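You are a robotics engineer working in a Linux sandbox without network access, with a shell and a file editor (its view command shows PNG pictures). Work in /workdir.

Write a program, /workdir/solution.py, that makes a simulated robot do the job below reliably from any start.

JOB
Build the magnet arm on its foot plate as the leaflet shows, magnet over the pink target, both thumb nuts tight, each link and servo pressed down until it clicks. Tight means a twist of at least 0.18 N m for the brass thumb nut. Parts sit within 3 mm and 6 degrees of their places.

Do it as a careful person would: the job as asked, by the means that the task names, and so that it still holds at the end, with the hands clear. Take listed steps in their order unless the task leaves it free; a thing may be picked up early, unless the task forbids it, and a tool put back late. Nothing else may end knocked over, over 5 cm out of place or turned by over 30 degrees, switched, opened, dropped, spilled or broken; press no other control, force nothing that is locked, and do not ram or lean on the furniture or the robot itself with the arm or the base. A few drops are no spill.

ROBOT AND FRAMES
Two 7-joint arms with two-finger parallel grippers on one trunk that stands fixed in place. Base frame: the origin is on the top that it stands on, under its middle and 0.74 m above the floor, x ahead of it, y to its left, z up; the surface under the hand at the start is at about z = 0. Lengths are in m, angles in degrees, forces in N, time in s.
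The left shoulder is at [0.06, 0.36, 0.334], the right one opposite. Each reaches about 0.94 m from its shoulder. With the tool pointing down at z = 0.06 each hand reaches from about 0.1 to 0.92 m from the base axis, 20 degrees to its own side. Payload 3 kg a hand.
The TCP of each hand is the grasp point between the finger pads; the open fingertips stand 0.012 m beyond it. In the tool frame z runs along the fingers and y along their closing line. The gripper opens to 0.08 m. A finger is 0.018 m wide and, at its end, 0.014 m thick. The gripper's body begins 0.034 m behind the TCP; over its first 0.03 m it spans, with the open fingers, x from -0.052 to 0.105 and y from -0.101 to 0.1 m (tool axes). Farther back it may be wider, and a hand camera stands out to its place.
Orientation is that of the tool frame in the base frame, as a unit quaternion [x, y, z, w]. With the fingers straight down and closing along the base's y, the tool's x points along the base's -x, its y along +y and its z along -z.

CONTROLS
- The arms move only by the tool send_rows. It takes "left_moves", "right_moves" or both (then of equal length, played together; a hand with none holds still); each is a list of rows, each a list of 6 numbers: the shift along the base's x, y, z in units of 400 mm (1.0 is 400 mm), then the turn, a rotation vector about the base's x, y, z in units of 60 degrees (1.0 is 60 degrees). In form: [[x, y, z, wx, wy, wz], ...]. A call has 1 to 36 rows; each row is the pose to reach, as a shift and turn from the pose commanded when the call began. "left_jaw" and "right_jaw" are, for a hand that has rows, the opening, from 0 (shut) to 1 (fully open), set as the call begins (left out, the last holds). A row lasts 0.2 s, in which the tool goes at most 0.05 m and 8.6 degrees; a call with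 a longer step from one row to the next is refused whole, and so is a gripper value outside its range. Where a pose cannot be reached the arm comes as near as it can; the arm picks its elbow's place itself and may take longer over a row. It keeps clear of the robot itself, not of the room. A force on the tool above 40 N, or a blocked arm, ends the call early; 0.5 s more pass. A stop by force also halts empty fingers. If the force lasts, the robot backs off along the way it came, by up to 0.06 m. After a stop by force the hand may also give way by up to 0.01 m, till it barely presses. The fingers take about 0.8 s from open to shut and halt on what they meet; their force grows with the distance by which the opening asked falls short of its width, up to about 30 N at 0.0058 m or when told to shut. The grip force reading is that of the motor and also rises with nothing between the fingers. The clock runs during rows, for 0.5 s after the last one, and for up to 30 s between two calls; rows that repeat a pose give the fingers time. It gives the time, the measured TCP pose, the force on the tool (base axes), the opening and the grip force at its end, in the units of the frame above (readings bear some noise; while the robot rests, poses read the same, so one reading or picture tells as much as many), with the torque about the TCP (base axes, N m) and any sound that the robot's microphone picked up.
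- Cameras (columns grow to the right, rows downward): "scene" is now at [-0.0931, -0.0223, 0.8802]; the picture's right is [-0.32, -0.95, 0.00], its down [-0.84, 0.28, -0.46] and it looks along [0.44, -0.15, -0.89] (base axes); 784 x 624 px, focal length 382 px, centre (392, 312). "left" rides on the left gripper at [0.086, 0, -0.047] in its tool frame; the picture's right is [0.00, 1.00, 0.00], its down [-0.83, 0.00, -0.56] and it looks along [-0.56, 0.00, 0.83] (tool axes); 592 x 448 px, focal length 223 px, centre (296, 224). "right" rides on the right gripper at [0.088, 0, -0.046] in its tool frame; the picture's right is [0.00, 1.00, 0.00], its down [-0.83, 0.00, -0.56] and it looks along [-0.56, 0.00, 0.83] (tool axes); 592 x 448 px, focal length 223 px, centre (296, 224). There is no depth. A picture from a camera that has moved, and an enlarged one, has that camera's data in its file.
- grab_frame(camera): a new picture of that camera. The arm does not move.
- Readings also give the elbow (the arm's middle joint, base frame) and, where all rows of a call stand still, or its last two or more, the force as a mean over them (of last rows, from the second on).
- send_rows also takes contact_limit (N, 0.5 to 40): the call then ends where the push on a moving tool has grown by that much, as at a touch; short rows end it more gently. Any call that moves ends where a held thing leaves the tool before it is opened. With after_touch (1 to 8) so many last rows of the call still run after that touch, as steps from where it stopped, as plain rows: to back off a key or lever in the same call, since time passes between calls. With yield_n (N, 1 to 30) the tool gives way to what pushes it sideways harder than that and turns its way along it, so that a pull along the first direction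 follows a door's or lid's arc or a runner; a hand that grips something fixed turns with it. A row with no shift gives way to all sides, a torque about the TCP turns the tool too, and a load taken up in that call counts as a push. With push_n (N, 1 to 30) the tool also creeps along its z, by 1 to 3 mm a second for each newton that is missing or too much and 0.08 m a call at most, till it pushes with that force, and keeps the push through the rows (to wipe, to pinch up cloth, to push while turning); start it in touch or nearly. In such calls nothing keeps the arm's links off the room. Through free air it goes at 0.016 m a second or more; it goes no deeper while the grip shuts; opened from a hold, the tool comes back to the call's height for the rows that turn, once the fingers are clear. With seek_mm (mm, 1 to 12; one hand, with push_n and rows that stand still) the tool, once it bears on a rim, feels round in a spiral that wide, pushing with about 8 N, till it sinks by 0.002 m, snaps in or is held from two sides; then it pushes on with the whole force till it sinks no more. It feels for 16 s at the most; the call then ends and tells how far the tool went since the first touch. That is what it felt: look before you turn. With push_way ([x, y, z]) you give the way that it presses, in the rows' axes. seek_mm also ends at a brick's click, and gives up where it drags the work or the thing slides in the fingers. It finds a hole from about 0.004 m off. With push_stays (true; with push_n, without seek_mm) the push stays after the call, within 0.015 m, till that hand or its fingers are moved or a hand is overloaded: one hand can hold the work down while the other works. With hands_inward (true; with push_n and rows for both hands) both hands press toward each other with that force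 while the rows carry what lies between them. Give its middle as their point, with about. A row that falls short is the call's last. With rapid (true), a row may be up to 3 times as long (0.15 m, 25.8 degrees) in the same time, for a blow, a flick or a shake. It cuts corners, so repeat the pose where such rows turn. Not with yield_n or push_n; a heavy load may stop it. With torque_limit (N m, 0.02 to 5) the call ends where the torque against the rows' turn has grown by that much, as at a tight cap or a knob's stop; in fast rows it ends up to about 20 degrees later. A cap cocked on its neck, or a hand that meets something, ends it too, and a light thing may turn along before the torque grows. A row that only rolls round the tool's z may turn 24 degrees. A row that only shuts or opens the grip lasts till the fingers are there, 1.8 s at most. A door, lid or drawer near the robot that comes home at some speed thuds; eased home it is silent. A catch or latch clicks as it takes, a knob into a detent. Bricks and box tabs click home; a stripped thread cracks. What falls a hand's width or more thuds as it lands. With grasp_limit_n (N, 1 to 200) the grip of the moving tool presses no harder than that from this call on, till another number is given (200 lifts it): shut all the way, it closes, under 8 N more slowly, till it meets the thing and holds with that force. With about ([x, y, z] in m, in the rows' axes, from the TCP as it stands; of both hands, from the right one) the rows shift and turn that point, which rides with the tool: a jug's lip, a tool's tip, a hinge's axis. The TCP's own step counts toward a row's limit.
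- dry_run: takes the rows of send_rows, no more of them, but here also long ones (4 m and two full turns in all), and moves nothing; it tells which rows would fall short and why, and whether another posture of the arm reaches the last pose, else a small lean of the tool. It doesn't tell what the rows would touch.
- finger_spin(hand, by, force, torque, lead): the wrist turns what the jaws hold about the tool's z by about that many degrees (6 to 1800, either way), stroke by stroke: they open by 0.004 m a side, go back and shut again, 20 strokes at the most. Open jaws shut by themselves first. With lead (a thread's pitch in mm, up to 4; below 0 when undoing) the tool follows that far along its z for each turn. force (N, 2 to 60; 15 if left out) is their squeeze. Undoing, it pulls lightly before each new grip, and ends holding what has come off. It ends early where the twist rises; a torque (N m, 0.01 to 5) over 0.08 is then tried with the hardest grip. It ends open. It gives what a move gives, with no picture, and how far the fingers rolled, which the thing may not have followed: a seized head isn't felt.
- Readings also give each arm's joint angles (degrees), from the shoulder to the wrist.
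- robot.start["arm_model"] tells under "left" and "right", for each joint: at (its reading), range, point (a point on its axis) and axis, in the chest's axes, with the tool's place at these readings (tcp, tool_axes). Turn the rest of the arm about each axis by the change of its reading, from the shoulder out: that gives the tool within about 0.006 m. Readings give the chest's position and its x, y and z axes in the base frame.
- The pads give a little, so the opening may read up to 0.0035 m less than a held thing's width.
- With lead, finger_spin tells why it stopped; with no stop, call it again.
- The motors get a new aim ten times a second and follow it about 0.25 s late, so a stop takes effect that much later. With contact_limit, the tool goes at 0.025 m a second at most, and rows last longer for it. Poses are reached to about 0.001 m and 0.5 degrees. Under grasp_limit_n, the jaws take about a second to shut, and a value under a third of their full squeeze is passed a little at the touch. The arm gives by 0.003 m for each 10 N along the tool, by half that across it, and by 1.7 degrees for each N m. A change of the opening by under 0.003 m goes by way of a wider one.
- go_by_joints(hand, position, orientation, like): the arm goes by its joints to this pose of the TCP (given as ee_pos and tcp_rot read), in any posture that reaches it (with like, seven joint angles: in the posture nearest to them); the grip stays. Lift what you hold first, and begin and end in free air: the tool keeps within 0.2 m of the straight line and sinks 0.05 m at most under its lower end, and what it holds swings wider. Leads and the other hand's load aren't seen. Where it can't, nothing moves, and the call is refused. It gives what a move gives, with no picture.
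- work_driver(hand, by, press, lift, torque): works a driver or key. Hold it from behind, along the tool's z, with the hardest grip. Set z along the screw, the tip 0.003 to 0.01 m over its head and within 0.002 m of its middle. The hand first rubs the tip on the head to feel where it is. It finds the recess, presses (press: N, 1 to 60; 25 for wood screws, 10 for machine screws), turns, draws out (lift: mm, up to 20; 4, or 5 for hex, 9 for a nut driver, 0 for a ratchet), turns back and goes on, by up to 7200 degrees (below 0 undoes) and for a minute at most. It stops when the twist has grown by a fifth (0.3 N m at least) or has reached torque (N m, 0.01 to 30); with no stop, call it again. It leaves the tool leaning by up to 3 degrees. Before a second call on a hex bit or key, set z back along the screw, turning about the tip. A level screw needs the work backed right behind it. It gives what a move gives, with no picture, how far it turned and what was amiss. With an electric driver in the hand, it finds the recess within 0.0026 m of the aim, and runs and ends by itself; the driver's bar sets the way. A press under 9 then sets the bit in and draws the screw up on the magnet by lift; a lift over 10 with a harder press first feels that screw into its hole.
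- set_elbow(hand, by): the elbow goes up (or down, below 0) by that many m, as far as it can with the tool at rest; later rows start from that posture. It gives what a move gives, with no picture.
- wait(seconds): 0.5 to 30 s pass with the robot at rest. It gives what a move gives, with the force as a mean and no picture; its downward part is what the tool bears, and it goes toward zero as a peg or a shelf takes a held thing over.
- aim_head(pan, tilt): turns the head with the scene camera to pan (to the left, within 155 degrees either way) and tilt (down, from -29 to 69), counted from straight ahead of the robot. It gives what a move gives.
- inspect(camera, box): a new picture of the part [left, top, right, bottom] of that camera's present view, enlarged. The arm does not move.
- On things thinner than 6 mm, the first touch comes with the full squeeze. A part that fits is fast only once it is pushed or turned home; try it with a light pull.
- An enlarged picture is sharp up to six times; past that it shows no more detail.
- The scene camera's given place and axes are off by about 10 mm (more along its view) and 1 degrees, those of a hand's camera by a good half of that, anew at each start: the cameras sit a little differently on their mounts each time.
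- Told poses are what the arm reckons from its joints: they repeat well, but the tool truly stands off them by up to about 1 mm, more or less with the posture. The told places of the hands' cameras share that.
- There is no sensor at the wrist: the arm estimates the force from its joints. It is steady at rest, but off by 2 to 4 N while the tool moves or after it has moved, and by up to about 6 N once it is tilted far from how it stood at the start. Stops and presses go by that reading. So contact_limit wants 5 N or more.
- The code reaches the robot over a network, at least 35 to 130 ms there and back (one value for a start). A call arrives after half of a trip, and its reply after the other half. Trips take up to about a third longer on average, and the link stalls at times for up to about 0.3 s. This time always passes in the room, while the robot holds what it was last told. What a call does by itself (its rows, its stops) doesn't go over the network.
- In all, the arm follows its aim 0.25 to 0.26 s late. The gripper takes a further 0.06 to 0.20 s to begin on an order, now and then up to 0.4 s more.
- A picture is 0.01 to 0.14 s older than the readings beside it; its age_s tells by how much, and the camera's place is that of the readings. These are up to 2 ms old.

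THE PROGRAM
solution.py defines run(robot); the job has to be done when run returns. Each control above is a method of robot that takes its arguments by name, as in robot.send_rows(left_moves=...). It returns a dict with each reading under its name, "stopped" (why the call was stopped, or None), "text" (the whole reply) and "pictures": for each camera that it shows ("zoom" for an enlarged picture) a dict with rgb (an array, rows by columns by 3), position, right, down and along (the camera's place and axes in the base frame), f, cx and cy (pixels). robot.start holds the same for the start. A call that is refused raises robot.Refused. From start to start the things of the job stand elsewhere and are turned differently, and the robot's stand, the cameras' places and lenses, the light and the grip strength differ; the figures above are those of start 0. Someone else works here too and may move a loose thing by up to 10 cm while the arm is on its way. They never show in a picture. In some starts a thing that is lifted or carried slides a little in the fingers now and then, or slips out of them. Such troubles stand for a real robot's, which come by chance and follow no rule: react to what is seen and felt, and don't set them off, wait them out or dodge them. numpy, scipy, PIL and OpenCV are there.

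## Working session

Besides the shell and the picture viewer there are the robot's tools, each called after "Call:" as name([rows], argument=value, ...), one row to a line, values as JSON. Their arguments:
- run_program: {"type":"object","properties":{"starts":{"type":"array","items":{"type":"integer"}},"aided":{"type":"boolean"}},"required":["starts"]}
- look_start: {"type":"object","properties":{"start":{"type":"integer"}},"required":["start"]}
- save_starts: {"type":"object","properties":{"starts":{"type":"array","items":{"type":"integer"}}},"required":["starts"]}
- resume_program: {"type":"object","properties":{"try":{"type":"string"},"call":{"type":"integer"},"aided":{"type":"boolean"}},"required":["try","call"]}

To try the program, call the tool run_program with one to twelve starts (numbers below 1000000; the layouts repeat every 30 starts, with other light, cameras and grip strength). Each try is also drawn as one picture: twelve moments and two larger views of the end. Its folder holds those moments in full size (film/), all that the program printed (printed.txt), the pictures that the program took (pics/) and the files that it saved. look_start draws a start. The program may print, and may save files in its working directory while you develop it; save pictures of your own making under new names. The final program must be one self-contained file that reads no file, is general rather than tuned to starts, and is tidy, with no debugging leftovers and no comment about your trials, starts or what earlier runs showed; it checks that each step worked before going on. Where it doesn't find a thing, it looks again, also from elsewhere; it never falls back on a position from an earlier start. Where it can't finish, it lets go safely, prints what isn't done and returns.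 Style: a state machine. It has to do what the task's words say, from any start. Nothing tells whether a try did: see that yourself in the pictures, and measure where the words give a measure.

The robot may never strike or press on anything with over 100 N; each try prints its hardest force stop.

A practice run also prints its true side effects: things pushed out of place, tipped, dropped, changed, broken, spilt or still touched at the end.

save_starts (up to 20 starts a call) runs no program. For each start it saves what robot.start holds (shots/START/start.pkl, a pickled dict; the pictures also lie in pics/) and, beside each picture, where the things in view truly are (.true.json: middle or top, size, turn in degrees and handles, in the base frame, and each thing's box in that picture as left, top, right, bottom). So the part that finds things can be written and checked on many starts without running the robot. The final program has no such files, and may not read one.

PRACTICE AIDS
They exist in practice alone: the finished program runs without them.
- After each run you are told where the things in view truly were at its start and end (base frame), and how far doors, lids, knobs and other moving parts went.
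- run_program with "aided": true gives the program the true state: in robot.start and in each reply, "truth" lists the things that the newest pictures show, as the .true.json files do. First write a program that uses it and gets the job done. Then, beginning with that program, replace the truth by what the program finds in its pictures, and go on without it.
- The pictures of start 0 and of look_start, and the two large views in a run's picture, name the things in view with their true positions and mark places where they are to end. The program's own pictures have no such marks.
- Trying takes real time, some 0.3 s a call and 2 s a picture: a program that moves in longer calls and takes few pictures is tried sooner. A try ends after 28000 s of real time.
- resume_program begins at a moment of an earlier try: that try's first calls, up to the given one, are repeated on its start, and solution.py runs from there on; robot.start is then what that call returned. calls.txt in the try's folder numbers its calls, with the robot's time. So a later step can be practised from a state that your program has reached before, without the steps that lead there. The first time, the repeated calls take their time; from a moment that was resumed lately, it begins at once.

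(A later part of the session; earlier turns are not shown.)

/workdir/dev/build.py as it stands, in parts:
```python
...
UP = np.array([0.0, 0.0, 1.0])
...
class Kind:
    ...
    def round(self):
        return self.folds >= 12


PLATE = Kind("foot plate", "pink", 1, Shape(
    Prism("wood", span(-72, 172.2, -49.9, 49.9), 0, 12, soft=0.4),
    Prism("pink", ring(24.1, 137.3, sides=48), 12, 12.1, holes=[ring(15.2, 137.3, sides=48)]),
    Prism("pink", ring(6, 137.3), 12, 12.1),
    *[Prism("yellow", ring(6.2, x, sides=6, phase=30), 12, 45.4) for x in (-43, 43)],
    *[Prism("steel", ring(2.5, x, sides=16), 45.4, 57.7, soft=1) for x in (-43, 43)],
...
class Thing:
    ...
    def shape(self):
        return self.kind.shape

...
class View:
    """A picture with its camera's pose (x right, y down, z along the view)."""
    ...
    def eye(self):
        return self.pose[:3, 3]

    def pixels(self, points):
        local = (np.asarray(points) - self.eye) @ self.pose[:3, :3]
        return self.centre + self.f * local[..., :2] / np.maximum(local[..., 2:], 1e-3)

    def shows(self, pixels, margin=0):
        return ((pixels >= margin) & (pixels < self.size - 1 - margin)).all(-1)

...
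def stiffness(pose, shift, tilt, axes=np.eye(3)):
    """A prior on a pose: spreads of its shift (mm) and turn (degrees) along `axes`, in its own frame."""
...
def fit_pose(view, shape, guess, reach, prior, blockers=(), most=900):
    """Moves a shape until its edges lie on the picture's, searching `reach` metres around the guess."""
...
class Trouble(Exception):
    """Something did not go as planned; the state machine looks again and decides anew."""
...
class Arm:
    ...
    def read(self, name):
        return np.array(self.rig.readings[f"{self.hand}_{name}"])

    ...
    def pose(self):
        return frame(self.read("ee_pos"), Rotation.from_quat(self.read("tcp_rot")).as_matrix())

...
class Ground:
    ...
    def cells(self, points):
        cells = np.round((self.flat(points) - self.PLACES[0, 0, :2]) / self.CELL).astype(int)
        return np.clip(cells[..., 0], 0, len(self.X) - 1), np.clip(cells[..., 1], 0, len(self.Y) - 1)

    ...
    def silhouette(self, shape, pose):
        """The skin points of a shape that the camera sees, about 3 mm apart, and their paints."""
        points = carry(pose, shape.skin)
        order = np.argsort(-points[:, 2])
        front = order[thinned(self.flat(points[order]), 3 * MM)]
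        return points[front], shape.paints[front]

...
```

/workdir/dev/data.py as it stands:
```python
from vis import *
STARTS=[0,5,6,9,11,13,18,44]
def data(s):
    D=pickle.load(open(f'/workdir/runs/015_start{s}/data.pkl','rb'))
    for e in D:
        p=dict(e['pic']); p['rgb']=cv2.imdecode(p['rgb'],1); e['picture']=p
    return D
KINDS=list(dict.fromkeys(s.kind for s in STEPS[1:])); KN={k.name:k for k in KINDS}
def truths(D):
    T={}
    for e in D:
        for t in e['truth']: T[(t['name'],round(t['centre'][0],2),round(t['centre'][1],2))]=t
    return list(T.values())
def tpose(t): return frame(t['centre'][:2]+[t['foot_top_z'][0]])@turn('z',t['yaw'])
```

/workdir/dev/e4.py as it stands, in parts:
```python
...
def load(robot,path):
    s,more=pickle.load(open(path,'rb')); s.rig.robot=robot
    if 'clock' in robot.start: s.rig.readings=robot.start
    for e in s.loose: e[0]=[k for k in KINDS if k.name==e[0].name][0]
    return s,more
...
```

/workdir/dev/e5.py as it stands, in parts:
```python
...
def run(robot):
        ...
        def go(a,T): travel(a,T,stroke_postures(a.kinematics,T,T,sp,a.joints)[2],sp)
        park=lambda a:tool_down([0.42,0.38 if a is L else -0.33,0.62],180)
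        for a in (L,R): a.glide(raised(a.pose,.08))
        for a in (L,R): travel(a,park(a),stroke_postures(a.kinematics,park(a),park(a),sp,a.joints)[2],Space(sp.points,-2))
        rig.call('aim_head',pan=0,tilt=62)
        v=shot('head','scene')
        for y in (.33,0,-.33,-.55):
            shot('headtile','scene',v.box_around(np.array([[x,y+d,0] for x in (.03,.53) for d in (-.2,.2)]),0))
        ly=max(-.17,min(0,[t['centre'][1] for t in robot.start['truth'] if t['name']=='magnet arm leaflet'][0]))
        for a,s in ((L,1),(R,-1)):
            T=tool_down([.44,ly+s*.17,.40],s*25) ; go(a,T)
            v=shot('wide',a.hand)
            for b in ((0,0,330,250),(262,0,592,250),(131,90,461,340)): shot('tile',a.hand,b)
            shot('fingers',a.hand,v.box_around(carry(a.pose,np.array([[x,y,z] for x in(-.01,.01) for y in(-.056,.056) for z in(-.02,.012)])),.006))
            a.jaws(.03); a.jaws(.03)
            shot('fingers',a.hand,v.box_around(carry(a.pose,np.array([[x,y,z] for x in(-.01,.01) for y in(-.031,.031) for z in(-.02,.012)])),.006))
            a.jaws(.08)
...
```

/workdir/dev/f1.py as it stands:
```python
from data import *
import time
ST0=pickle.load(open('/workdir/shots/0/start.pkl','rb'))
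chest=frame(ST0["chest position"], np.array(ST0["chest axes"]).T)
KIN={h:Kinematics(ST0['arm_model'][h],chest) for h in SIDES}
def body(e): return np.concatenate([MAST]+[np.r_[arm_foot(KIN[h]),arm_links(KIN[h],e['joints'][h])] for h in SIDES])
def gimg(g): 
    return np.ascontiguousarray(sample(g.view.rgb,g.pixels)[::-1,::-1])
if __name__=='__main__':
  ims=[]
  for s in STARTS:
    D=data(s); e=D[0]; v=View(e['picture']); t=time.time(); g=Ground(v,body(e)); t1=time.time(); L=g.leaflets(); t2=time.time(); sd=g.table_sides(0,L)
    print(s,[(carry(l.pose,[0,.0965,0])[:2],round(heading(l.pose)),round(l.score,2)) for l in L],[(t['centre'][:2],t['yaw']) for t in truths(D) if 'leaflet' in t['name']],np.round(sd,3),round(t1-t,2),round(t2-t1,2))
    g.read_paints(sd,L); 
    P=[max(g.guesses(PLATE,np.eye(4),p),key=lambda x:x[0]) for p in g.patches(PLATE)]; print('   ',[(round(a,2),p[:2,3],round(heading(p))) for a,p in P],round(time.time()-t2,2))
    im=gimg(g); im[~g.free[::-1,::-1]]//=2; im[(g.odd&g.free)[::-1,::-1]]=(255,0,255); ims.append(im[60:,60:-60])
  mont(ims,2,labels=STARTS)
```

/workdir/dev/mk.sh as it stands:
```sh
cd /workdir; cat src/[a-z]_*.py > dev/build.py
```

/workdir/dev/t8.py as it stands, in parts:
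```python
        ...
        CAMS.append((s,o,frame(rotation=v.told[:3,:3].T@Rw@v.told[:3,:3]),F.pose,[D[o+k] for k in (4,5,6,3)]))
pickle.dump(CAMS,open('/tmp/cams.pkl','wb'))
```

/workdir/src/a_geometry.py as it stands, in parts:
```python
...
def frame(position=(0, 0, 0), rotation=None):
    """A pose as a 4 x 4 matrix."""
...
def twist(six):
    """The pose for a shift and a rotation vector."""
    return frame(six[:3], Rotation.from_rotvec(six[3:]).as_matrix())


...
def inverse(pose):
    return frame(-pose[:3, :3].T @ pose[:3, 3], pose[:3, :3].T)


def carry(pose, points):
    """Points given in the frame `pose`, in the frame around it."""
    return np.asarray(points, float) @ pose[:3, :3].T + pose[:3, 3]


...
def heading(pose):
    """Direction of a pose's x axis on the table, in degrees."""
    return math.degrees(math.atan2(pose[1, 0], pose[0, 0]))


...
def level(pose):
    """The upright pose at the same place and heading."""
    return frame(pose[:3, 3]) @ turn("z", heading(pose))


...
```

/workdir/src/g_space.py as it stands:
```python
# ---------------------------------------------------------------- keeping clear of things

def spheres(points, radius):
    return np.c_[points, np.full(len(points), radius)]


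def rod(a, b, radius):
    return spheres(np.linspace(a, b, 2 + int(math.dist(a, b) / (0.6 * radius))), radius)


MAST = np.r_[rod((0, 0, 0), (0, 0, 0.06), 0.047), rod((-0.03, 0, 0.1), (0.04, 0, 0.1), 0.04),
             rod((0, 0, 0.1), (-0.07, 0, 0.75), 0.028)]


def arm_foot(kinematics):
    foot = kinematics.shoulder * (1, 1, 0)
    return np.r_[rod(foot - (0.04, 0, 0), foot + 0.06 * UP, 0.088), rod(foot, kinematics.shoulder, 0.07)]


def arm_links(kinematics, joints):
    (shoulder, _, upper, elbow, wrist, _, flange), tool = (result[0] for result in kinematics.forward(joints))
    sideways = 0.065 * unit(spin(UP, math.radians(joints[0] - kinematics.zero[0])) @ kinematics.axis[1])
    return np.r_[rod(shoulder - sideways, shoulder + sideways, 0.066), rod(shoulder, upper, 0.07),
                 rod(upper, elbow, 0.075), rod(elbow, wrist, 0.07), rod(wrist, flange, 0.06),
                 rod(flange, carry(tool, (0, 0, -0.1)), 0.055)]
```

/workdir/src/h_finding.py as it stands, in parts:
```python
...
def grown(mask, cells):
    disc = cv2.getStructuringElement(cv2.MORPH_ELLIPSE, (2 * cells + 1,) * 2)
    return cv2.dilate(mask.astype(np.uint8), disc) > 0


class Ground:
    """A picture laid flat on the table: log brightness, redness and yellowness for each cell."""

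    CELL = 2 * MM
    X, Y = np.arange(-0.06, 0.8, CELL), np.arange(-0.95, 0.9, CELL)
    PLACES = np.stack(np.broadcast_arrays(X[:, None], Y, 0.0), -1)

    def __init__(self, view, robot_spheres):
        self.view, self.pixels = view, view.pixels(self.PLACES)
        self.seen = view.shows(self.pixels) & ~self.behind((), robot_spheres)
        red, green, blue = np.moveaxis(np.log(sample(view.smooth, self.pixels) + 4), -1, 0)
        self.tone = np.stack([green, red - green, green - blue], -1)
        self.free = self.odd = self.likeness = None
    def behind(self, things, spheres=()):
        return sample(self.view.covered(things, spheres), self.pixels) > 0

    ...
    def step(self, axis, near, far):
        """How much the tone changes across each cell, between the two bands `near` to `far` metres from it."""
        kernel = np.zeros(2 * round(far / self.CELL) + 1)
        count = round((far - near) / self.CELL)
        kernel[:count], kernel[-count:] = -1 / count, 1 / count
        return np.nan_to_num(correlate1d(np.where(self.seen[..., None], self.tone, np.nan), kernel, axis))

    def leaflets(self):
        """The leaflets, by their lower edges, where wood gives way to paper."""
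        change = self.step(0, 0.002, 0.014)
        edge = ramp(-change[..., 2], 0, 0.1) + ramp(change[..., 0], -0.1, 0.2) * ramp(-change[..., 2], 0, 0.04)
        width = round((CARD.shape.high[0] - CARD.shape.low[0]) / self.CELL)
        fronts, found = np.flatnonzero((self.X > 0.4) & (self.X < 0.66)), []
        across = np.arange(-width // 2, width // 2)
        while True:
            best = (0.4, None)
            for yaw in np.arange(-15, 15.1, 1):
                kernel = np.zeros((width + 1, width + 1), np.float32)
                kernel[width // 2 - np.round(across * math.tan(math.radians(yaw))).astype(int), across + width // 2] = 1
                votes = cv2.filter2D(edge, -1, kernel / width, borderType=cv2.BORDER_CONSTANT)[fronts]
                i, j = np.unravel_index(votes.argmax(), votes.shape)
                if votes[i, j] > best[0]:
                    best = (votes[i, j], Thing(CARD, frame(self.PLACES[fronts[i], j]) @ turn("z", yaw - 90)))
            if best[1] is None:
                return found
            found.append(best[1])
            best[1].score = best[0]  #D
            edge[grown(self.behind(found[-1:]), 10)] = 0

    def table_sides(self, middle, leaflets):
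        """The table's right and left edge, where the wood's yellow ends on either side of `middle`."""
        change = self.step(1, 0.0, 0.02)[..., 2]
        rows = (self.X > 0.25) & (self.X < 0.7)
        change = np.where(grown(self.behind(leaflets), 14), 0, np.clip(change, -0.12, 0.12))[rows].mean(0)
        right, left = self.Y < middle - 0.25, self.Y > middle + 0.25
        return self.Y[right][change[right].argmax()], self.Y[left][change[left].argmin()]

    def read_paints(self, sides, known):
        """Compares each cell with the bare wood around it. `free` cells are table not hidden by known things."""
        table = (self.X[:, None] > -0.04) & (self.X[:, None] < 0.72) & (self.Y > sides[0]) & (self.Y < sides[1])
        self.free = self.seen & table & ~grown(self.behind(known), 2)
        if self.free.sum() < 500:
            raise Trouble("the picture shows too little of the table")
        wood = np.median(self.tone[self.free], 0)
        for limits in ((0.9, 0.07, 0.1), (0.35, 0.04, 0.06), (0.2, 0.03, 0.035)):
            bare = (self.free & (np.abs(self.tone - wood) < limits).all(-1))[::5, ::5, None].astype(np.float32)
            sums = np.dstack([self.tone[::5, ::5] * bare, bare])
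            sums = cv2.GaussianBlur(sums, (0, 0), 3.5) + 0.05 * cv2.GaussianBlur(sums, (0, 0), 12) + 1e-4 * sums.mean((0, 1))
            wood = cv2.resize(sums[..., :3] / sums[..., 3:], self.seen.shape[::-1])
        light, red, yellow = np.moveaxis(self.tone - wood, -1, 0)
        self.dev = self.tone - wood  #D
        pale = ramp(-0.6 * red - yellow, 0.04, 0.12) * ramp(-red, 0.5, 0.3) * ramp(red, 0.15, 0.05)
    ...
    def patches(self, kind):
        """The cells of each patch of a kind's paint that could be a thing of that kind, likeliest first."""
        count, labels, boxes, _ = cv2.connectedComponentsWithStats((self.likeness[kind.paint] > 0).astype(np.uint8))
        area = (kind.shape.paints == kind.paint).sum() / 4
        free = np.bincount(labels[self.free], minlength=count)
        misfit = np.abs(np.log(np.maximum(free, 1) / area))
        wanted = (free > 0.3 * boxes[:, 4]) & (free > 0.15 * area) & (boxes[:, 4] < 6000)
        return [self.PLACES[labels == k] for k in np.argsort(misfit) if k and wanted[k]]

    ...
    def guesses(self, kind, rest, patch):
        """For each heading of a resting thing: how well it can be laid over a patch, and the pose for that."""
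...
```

```bash
cd /workdir && python3 - <<'E'
p='src/g_space.py'; s=open(p).read()
s=s.replace("rod((0, 0, 0.1), (-0.07, 0, 0.75), 0.028)","rod((0, 0, 0.1), (-0.12, 0, 0.75), 0.028)")
s=s.replace("rod(foot - (0.04, 0, 0), foot + 0.06 * UP, 0.088)","rod(foot - (0.05, 0, 0), foot + 0.05 * UP, 0.092)")
open(p,'w').write(s)
p='src/h_finding.py'; s=open(p).read()
s=s.replace("best = (0.4, None)","best = (1.1, None)")
a=s.index("    def table_sides("); b=s.index("    def read_paints(")
s=s[:a]+'''    def right_edge(self, leaflets):
        """Where the table meets the side wall: the wood's yellow ends there."""
        change = np.clip(self.step(1, 0.0, 0.02)[..., 2], -0.12, 0.12) * ~grown(self.behind(leaflets), 14)
        votes = change[(self.X > 0.25) & (self.X < 0.7)].mean(0) * (self.Y < -0.3)
        if votes.max() < 0.025:
            raise Trouble("the table's right edge is not to be seen")
        self.votes = votes.max()  #D
        return self.Y[votes.argmax()]

'''+s[b:]
s=s.replace("def read_paints(self, sides, known)","def read_paints(self, wall, known)").replace("(self.Y > sides[0]) & (self.Y < sides[1])","(self.Y > wall + 0.005)")
s=s.replace("wood = np.median(self.tone[self.free], 0)","wood = np.median(self.tone[self.free & (self.Y < max(0.4, self.Y[self.free.any(0)][0] + 0.2))], 0)")
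s=s.replace("np.arange(-0.95, 0.9, CELL)","np.arange(-0.95, 0.8, CELL)")
s=s.replace('''        count, labels, boxes, _ = cv2.connectedComponentsWithStats((self.likeness[kind.paint] > 0).astype(np.uint8))
        area = (kind.shape.paints == kind.paint).sum() / 4
        free = np.bincount(labels[self.free], minlength=count)
        misfit = np.abs(np.log(np.maximum(free, 1) / area))
        wanted = (free > 0.3 * boxes[:, 4]) & (free > 0.15 * area) & (boxes[:, 4] < 6000)
''','''        painted = (self.likeness[kind.paint] > 0) & grown(self.free, 12)
        count, labels = cv2.connectedComponents(grown(painted, 2).astype(np.uint8))
        area = (kind.shape.paints == kind.paint).sum() / 4
        whole, free = (np.bincount(labels[cells], minlength=count) for cells in (painted, painted & self.free))
        misfit = np.abs(np.log(np.maximum(free, 1) / area))
        wanted = (free > 0.3 * whole) & (free > 0.08 * area)
''')
open(p,'w').write(s)
E
cd dev; sh mk.sh; cat > f2.py <<'E'
from f1 import *
import sys
for s in [int(a) for a in sys.argv[1:]] or STARTS:
    D=data(s); e=D[0]; g=Ground(View(e['picture']),body(e)); L=g.leaflets(); w=g.right_edge(L); print(s,len(L),round(w,3),round(g.votes,3))
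    for i in (0,2,3):
        t=time.time(); e=D[i]; v=View(e['picture']); g=Ground(v,body(e)); g.read_paints(w,L)
        for p in g.patches(PLATE):
            G=sorted(g.guesses(PLATE,np.eye(4),p),key=lambda x:-x[0])[:3]
            F=max([fit_pose(v,PLATE.shape,P,.008,stiffness(P,(10,10,10),(1,1,4))) for a,P in G],key=lambda f:f.score)
            print('   ',i,[(round(float(a),2),round(heading(P))) for a,P in G],round(F.score,2),F.pose[:3,3],round(heading(F.pose),1),round(time.time()-t,1))
E
python3 f2.py
```

```text
0 2 -0.792 0.117
    0 [(-0.16, -37), (-0.16, -34), (-0.17, -30)] 0.11 [0.132 0.309 0.001] -27.5 0.7
    0 [(-0.14, 24), (-0.15, 27), (-0.15, 20)] 0.12 [ 0.195 -0.356  0.011] 17.6 1.5
    2 [(-0.09, -118), (-0.09, -111), (-0.11, -128)] 0.12 [ 0.285  0.394 -0.004] -108.2 0.8
    2 [(-0.07, -155), (-0.08, -151), (-0.09, -158)] 0.06 [ 0.469 -0.236  0.004] -155.0 1.3
    3 [(0.33, -91), (0.04, -87), (-0.0, -94)] 0.74 [ 0.347 -0.179 -0.009] -91.0 1.0
5 2 -0.7 0.085
    0 [(-0.06, 7), (-0.07, 3), (-0.07, 0)] 0.14 [0.096 0.359 0.008] -1.1 0.7
    0 [(-0.37, -175), (-0.39, 172), (-0.4, 175)] 0.15 [ 0.501 -0.209 -0.003] 178.3 1.4
    0 [(-0.41, -148), (-0.43, -158), (-0.43, -124)] 0.12 [ 0.53  -0.228 -0.002] -121.9 1.8
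    2 [(0.31, -91), (0.12, 94), (0.1, 101)] 0.78 [ 0.345 -0.082  0.005] -90.1 1.0
    3 [(0.24, -91), (0.2, -87), (0.12, -94)] 0.81 [ 0.346 -0.082  0.003] -90.1 1.1
    3 [(-0.27, 178), (-0.28, -175), (-0.28, -151)] 0.12 [ 0.58  -0.364  0.006] 175.8 1.7
    3 [(-0.38, -178), (-0.39, -175), (-0.39, -172)] 0.11 [ 0.554 -0.318 -0.001] -174.1 2.1
6 2 -0.57 0.093
    0 [(0.07, -67), (0.06, -71), (0.06, -64)] 0.1 [ 0.183  0.604 -0.01 ] -59.7 0.6
    0 [(-0.15, 175), (-0.15, -175), (-0.16, 172)] 0.2 [ 0.489 -0.093 -0.004] -174.6 1.3
    2 [(0.27, -91), (0.17, -87), (0.16, -175)] 0.78 [ 0.353  0.031 -0.012] -89.1 1.0
    3 [(0.2, -158), (0.19, -175), (0.19, -161)] 0.42 [ 0.491 -0.093 -0.013] -174.5 0.9
9 2 -0.77 0.115
    0 [(-0.17, -37), (-0.18, -20), (-0.18, -17)] 0.1 [0.117 0.348 0.002] -36.3 0.6
    0 [(-0.17, -37), (-0.17, -40), (-0.18, -34)] 0.14 [ 0.21  -0.201  0.006] -43.7 1.4
    0 [(-0.12, 50), (-0.13, 54), (-0.14, -91)] 0.74 [ 0.341 -0.163 -0.001] -90.1 1.7
    2 [(0.22, -91), (0.12, -87), (0.07, 165)] 0.75 [ 0.34  -0.162  0.   ] -90.1 0.8
    2 [(0.01, -61), (0.01, -108), (0.01, -50)] 0.15 [ 0.164  0.401 -0.005] -60.3 1.3
    3 [(0.33, -91), (0.11, -87), (-0.01, 50)] 0.78 [ 0.34  -0.162  0.   ] -89.9 1.0
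    3 [(-0.1, -124), (-0.1, -94), (-0.11, 111)] 0.2 [ 0.539 -0.383 -0.   ] -97.7 1.5
11 2 -0.768 0.115
    0 [(-0.14, -37), (-0.15, -30), (-0.16, -34)] 0.12 [0.157 0.339 0.006] -34.9 0.7
    0 [(-0.18, 50), (-0.2, 47), (-0.24, 44)] 0.1 [ 0.27  -0.416  0.002] 49.2 1.4
    2 [(0.28, -91), (0.2, -87), (0.11, 7)] 0.71 [ 0.376 -0.161 -0.007] -89.9 0.9
    2 [(-0.01, -121), (-0.03, -114), (-0.03, -104)] 0.13 [ 0.292  0.417 -0.014] -100.9 1.6
    3 [(0.17, -91), (0.15, -87), (-0.06, 155)] 0.74 [ 0.376 -0.161 -0.007] -89.8 1.1
13 2 -0.544 0.116
    0 [(-0.48, -175), (-0.48, -178), (-0.49, -172)] 0.21 [ 0.525 -0.053  0.009] 177.0 0.7
    0 [(-0.58, -148), (-0.58, -145), (-0.62, -138)] 0.12 [ 0.508 -0.224 -0.006] -137.5 1.1
    2 [(-0.17, 108), (-0.18, 20), (-0.18, 158)] 0.15 [ 0.249 -0.337 -0.001] 18.6 0.7
    2 [(-0.1, 128), (-0.1, 124), (-0.1, 141)] 0.17 [ 0.468 -0.42  -0.001] 125.6 1.1
    2 [(0.24, -91), (0.12, -87), (-0.06, 155)] 0.78 [0.364 0.079 0.016] -90.2 2.0
    3 [(0.04, -178), (0.04, -172), (0.04, -168)] 0.35 [ 0.505 -0.03   0.003] -167.7 0.7
    3 [(-0.38, 175), (-0.39, 172), (-0.4, -178)] 0.1 [ 0.544 -0.326  0.   ] 175.6 1.2
    3 [(-0.44, -172), (-0.44, 178), (-0.44, 151)] 0.09 [ 0.491 -0.274  0.006] 178.6 1.8
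18 2 -0.6 0.114
    0 [(-0.12, -98), (-0.13, 0), (-0.13, -47)] 0.11 [ 0.128  0.448 -0.014] 6.1 0.5
    0 [(-0.07, -111), (-0.09, -67), (-0.1, -64)] 0.09 [ 0.308  0.59  -0.011] -105.5 0.8
    2 [(-0.17, 118), (-0.17, 121), (-0.17, 124)] 0.14 [ 0.236 -0.35   0.005] 121.0 0.6
    2 [(0.16, -91), (0.15, -87), (0.03, 64)] 0.81 [ 0.37   0.013 -0.009] -89.8 1.5
    3 [(-0.18, 81), (-0.19, 77), (-0.21, 74)] 0.1 [ 0.123 -0.37  -0.002] 73.2 0.7
    3 [(0.17, -91), (0.16, -87), (0.13, -84)] 0.9 [ 0.371  0.012 -0.01 ] -89.6 1.6
44 2 -0.652 0.112
    0 [(-0.06, -108), (-0.06, -98), (-0.06, -71)] 0.1 [ 0.303  0.581 -0.004] -108.0 0.7
    0 [(-0.08, 178), (-0.09, -91), (-0.14, 175)] 0.69 [ 0.348 -0.024  0.013] -91.8 1.5
    0 [(-0.46, 47), (-0.49, 44), (-0.51, 91)] 0.13 [ 0.385 -0.626  0.001] 92.5 1.9
    2 [(0.32, -91), (0.12, -94), (0.11, -178)] 0.77 [ 0.346 -0.024  0.017] -91.5 1.0
    3 [(0.25, -91), (0.21, -94), (0.18, -87)] 0.8 [ 0.348 -0.025  0.012] -91.6 1.0
    3 [(-0.41, 13), (-0.41, 17), (-0.42, 10)] 0.06 [ 0.199 -0.463 -0.006] 14.2 1.6
    3 [(-0.49, -101), (-0.5, 57), (-0.5, -104)] 0.1 [ 0.383 -0.325 -0.01 ] -102.5 2.2
    3 [(-0.5, 141), (-0.5, 138), (-0.51, 172)] 0.09 [ 0.489 -0.577 -0.003] 141.4 2.9
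```

```bash
cd /workdir/dev && cat > f3.py <<'E'
from f1 import *
import collections
from multiprocessing import Pool
def one(s):
    D=data(s); e=D[0]; g=Ground(View(e['picture']),body(e)); L=g.leaflets(); w=g.right_edge(L); T=truths(D)
    # plate per camera
    best={}
    for i in (2,3,7,8,13,15):
        e=D[i]; v=View(e['picture']); g=Ground(v,body(e)); g.read_paints(w,L)
        for p in g.patches(PLATE)[:3]:
            for a,P in sorted(g.guesses(PLATE,np.eye(4),p),key=lambda x:-x[0])[:2]:
                F=fit_pose(v,PLATE.shape,P,.008,stiffness(P,(10,10,10),(1,1,4)))
                if F.score>best.get(e['cam'],(.5,))[0]: best[e['cam']]=(F.score,F.pose,v.told)
    # correct each camera using the truth of the parts
    out={}
    for cam,idx in (('scene',(1,2,3,4)),('left',(6,7,8)),('right',(13,14,15))):
        C=np.eye(4)
        if cam in best:
            ly=[t for t in T if t['name']=='magnet arm leaflet'][0]
            ref=np.median([b[1][:3,3] for b in best.values()],0)*(1,1,0); told=best[cam][2]
            C=inverse(told)@frame(ref-best[cam][1][:3,3])@told
        for it in range(2):
            obs=[]
            for i in idx:
                v=View(D[i]['picture'],C)
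                for t in T:
                    if t['name'] in KN and KN[t['name']] not in (CORE,) and v.shows(v.pixels(carry(tpose(t),KN[t['name']].shape.corners))).all():
                        k=KN[t['name']]; P=tpose(t); F=fit_pose(v,k.shape,P,.012 if it==0 else .004,stiffness(P,(10,10,2),(.3,.3,1)))
                        if F.score>.5: obs.append((carry(P,k.shape.middle),carry(inverse(v.pose)@F.pose,k.shape.middle)))
            told=v.told
            def res(x):
                Q=inverse(told@twist(x)); return np.r_[np.concatenate([(lambda a:(a[:2]/a[2]-b[:2]/b[2]))(carry(Q,p)) for p,b in obs])/.001,x/[.01,.01,.015,.02,.02,.02]]
            if obs: o=least_squares(res,np.zeros(6),loss='soft_l1',x_scale=.001); C=twist(o.x)
        out[cam]=C; print(s,cam,len(obs),round(o.cost,1),o.x[:3]*1000,np.degrees(o.x[3:]))
    v=View(D[2]['picture'],out['scene']); P=out and (best['scene'][2]@out['scene']@inverse(best['scene'][2])@best['scene'][1])
    out['plate']=level(frame(P[:3,3]*(1,1,0),P[:3,:3])); print(s,'plate',P[:3,3],heading(P))
    return s,out
if __name__=='__main__':
    with Pool(2) as p: pickle.dump(dict(p.map(one,STARTS)),open('cams.pkl','wb'))
E
time OMP_NUM_THREADS=1 OPENBLAS_NUM_THREADS=1 python3 f3.py
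cat > f4.py <<'E'
from f1 import *
import collections
C=pickle.load(open('cams.pkl','rb')); S=collections.defaultdict(list)
def setup(s):
    D=data(s); e=D[0]; g=Ground(View(e['picture'],C[s]['scene']),body(e)); L=g.leaflets(); return D,L,g.right_edge(L)
def things(s,D):
    out=[Thing(PLATE,C[s]['plate'])]
    for t in truths(D):
        if t['name'] in KN: out.append(Thing(KN[t['name']],tpose(t)))
        if 'wood' in t['name']: out.append(Thing(BLOCK,tpose(t)))
    return out
if __name__=='__main__':
  for s in STARTS:
    D,L,w=setup(s); TH=things(s,D); print(s,[(carry(l.pose,[0,.0965,0])[:2],round(heading(l.pose))) for l in L],[(t['centre'][:2],t['yaw']) for t in truths(D) if 'leaflet' in t['name']],round(w-C[s]['plate'][1,3],3))
    for i in (1,2,3,4,6,7,8,13,14,15,11,18):
        e=D[i]; v=View(e['picture'],C[s][e['cam']]); g=Ground(v,body(e)); g.read_paints(w,L)
        for t in TH:
            p,pa=g.silhouette(t.shape,t.pose); r,c=g.cells(p)
            if g.free[r,c].mean()<.95: continue
            for q in set(pa):
                m=pa==q
                if m.sum()>3: S[(q,t.kind.name)].append(np.r_[np.median(g.dev[r[m],c[m]],0),g.likeness[q][r[m],c[m]].mean()])
  for k in sorted(S):
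    a=np.array(S[k]); print(k[0],k[1][:14].ljust(14),len(a),' | '.join(' '.join(f'{x:5.2f}' for x in np.percentile(a[:,j],[3,25,75,97])) for j in range(4)))
E
python3 f4.py
```

```text
0 scene 11 1.4 [ 3.736  1.994 -4.221] [ 0.598 -0.734 -0.578]
0 left 14 4.0 [  2.29    0.957 -13.083] [-0.255 -0.237  0.223]
0 right 13 3.0 [-2.846  8.421  2.196] [0.055 0.119 0.129]
0 plate [ 0.355 -0.17  -0.003] -90.14012306465806
6 scene 11 1.2 [-3.189 -1.302 -9.778] [0.283 0.258 0.524]
6 left 12 3.3 [ 1.599  5.526 -2.392] [0.628 0.287 0.314]
6 right 9 1.7 [-0.456  0.923  0.425] [-0.517  0.121 -0.314]
6 plate [ 0.354  0.03  -0.001] -89.70238870774382
11 scene 10 1.0 [ 1.795  0.216 -9.866] [-0.902  0.474  0.181]
11 left 10 2.4 [ 7.504  1.24  -1.671] [0.406 0.16  0.508]
11 right 11 2.4 [-0.976 -2.168  7.908] [-0.531 -0.465  0.031]
11 plate [ 0.356 -0.171 -0.005] -90.14292795233865
18 scene 13 1.3 [ -3.962   0.512 -11.848] [-0.569 -0.769  0.447]
18 left 13 3.4 [-3.036  3.372 -5.21 ] [ 0.525 -0.255  0.212]
18 right 10 2.7 [-2.633  0.854 -2.468] [-0.195  0.447  0.17 ]
18 plate [ 0.356  0.03  -0.004] -89.59107427866522
5 scene 13 1.8 [-7.125 -8.265 10.469] [-0.181 -0.268 -0.089]
5 left 12 4.5 [-4.141  1.758 -8.39 ] [-0.514 -0.369 -0.   ]
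5 right 11 3.4 [-0.726  2.817 11.059] [ 0.589 -0.102 -0.194]
5 plate [ 0.355 -0.07  -0.004] -89.88606310998561
9 scene 11 1.1 [ 4.676 -0.936 10.028] [ 0.673  0.211 -0.002]
9 left 10 2.4 [-1.795 -2.759 -2.743] [-0.471 -0.136 -0.53 ]
9 right 9 2.4 [ 4.882  0.169 -9.291] [-0.212 -0.444 -0.643]
9 plate [ 0.356 -0.17  -0.003] -90.03590465369138
13 scene 9 1.1 [-0.771  3.349 13.426] [-0.742 -0.019 -0.389]
13 left 11 4.0 [ 0.822 -0.352  1.187] [ 0.519 -0.44   0.015]
13 right 8 1.1 [ 1.386 -0.012 -0.507] [ 0.224 -0.319  0.645]
13 plate [ 0.355  0.08  -0.003] -89.86354515239928
44 scene 14 2.5 [ 2.148 -4.232 20.533] [-0.344 -0.402 -1.563]
44 left 11 2.2 [3.998 2.849 6.431] [-0.263 -0.547  0.93 ]
44 right 12 3.3 [-2.561  0.327 -1.683] [-0.175  0.026 -0.188]
44 plate [ 0.357 -0.021 -0.006] -90.07583855172652
0 [(array([0.592, 0.254]), -89), (array([ 0.599, -0.28 ]), -90)] [([0.593, 0.25], -90.0), ([0.596, -0.276], -89.0)] -0.616
5 [(array([0.592, 0.358]), -89), (array([ 0.612, -0.092]), -89)] [([0.609, -0.092], -89.0), ([0.593, 0.35], -90.0)] -0.61
6 [(array([ 0.608, -0.003]), -88), (array([0.594, 0.46 ]), -89)] [([0.605, -0.004], -88.0)] -0.61
9 [(array([ 0.612, -0.197]), -92), (array([0.596, 0.256]), -89)] [([0.608, -0.195], -92.0), ([0.593, 0.25], -90.0)] -0.61
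11 [(array([ 0.596, -0.222]), -96), (array([0.592, 0.254]), -89)] [([0.595, -0.221], -97.0), ([0.593, 0.25], -90.0)] -0.613
13 [(array([ 0.59 , -0.061]), -86), (array([0.594, 0.51 ]), -89)] [([0.588, -0.059], -86.0)] -0.612
18 [(array([ 0.605, -0.002]), -90), (array([0.595, 0.462]), -90)] [([0.602, -0.001], -89.0), ([0.593, 0.45], -90.0)] -0.608
44 [(array([ 0.603, -0.09 ]), -90), (array([0.591, 0.408]), -90)] [([0.603, -0.088], -90.0)] -0.611
black base servo     35 -1.32 -1.22 -0.90 -0.71 | -0.11 -0.09 -0.02  0.00 | -0.19 -0.17 -0.08 -0.02 |  0.44  0.69  0.85  0.87
black elbow servo    51 -1.27 -1.14 -0.92 -0.78 | -0.10 -0.07 -0.01  0.00 | -0.18 -0.14 -0.05 -0.02 |  0.60  0.66  0.78  0.90
black shoulder servo 44 -1.37 -1.23 -0.98 -0.81 | -0.11 -0.06  0.00  0.02 | -0.19 -0.14 -0.02  0.01 |  0.42  0.72  0.81  0.85
blue blue magnet br 43 -0.80 -0.44 -0.34 -0.31 | -0.70 -0.68 -0.54 -0.08 | -0.74 -0.72 -0.65 -0.14 | -0.99  0.45  0.63  0.71
grey grey turntable 55 -0.67 -0.48 -0.34 -0.25 | -0.13 -0.12 -0.10 -0.08 | -0.22 -0.21 -0.19 -0.16 |  0.25  0.48  0.85  0.93
pink foot plate     56 -0.27 -0.22 -0.16 -0.10 |  0.26  0.29  0.34  0.40 | -0.33 -0.30 -0.27 -0.25 |  0.20  0.36  0.43  0.56
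red red link       25 -1.44 -1.28 -0.79 -0.75 |  0.38  0.60  0.96  1.06 | -0.11 -0.07 -0.02  0.03 |  0.10  0.79  0.92  0.96
red red magnet coi 42 -2.60 -2.36 -1.84 -1.48 |  0.61  0.84  1.40  1.71 | -0.04  0.03  0.07  0.12 |  0.24  0.48  0.75  0.87
steel base servo     35 -0.66 -0.52  0.18  0.39 | -0.16 -0.15 -0.10 -0.08 | -0.24 -0.22 -0.19 -0.17 |  0.92  1.00  1.00  1.00
steel elbow servo    51 -0.66 -0.45 -0.30 -0.12 | -0.08 -0.05 -0.03 -0.02 | -0.13 -0.09 -0.06 -0.03 | -0.04  0.30  0.55  0.80
steel foot plate     56 -0.26 -0.18 -0.10 -0.05 | -0.04 -0.03 -0.02 -0.01 | -0.06 -0.04 -0.03 -0.01 | -0.53 -0.32 -0.10  0.03
steel shoulder servo 44 -0.76 -0.61 -0.33 -0.24 | -0.05 -0.03 -0.01  0.00 | -0.10 -0.08 -0.04  0.01 |  0.00  0.26  0.53  0.82
steel steel magnet c 40 -0.75 -0.13 -0.04  0.08 | -0.11 -0.03 -0.02 -0.01 | -0.15 -0.02 -0.01  0.00 | -0.67 -0.38 -0.09  1.00
white elbow servo    39 -0.85 -0.65 -0.32 -0.07 | -0.06 -0.04 -0.01  0.02 | -0.12 -0.09 -0.03  0.00 | -1.00 -0.71  0.66  0.94
white red magnet coi 46 -0.02  0.15  0.24  0.28 | -0.10 -0.08 -0.07 -0.06 | -0.13 -0.12 -0.10 -0.09 |  0.16  0.30  0.54  0.79
white shoulder servo 40 -0.79 -0.61 -0.45 -0.24 | -0.04  0.00  0.02  0.03 | -0.08 -0.03 -0.00  0.02 | -1.00 -1.00 -0.90  0.39
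wood foot plate     56  0.04  0.05  0.06  0.07 | -0.01 -0.01 -0.01 -0.01 | -0.00  0.00  0.00  0.01 |  0.10  0.13  0.15  0.16
wood wood block     41 -0.91 -0.03  0.06  0.11 | -0.10 -0.01 -0.01  0.02 | -0.16  0.01  0.01  0.04 | -0.93  0.05  0.21  0.31
yellow brass thumb nu 114 -0.75 -0.46  0.13  0.59 | -0.13  0.09  0.16  0.19 |  0.02  0.67  0.81  0.91 |  0.29  0.71  0.84  0.92
yellow foot plate     56 -0.61 -0.57 -0.51 -0.46 |  0.09  0.16  0.18  0.20 |  0.25  0.41  0.55  0.63 |  0.01  0.30  0.43  0.61
yellow yellow link    38 -0.06  0.00  0.09  0.15 |  0.13  0.14  0.15  0.16 |  0.57  0.76  1.14  1.28 |  0.86  0.92  0.95  0.97
real	0m53.681s
user	1m41.741s
sys	0m0.742s
```

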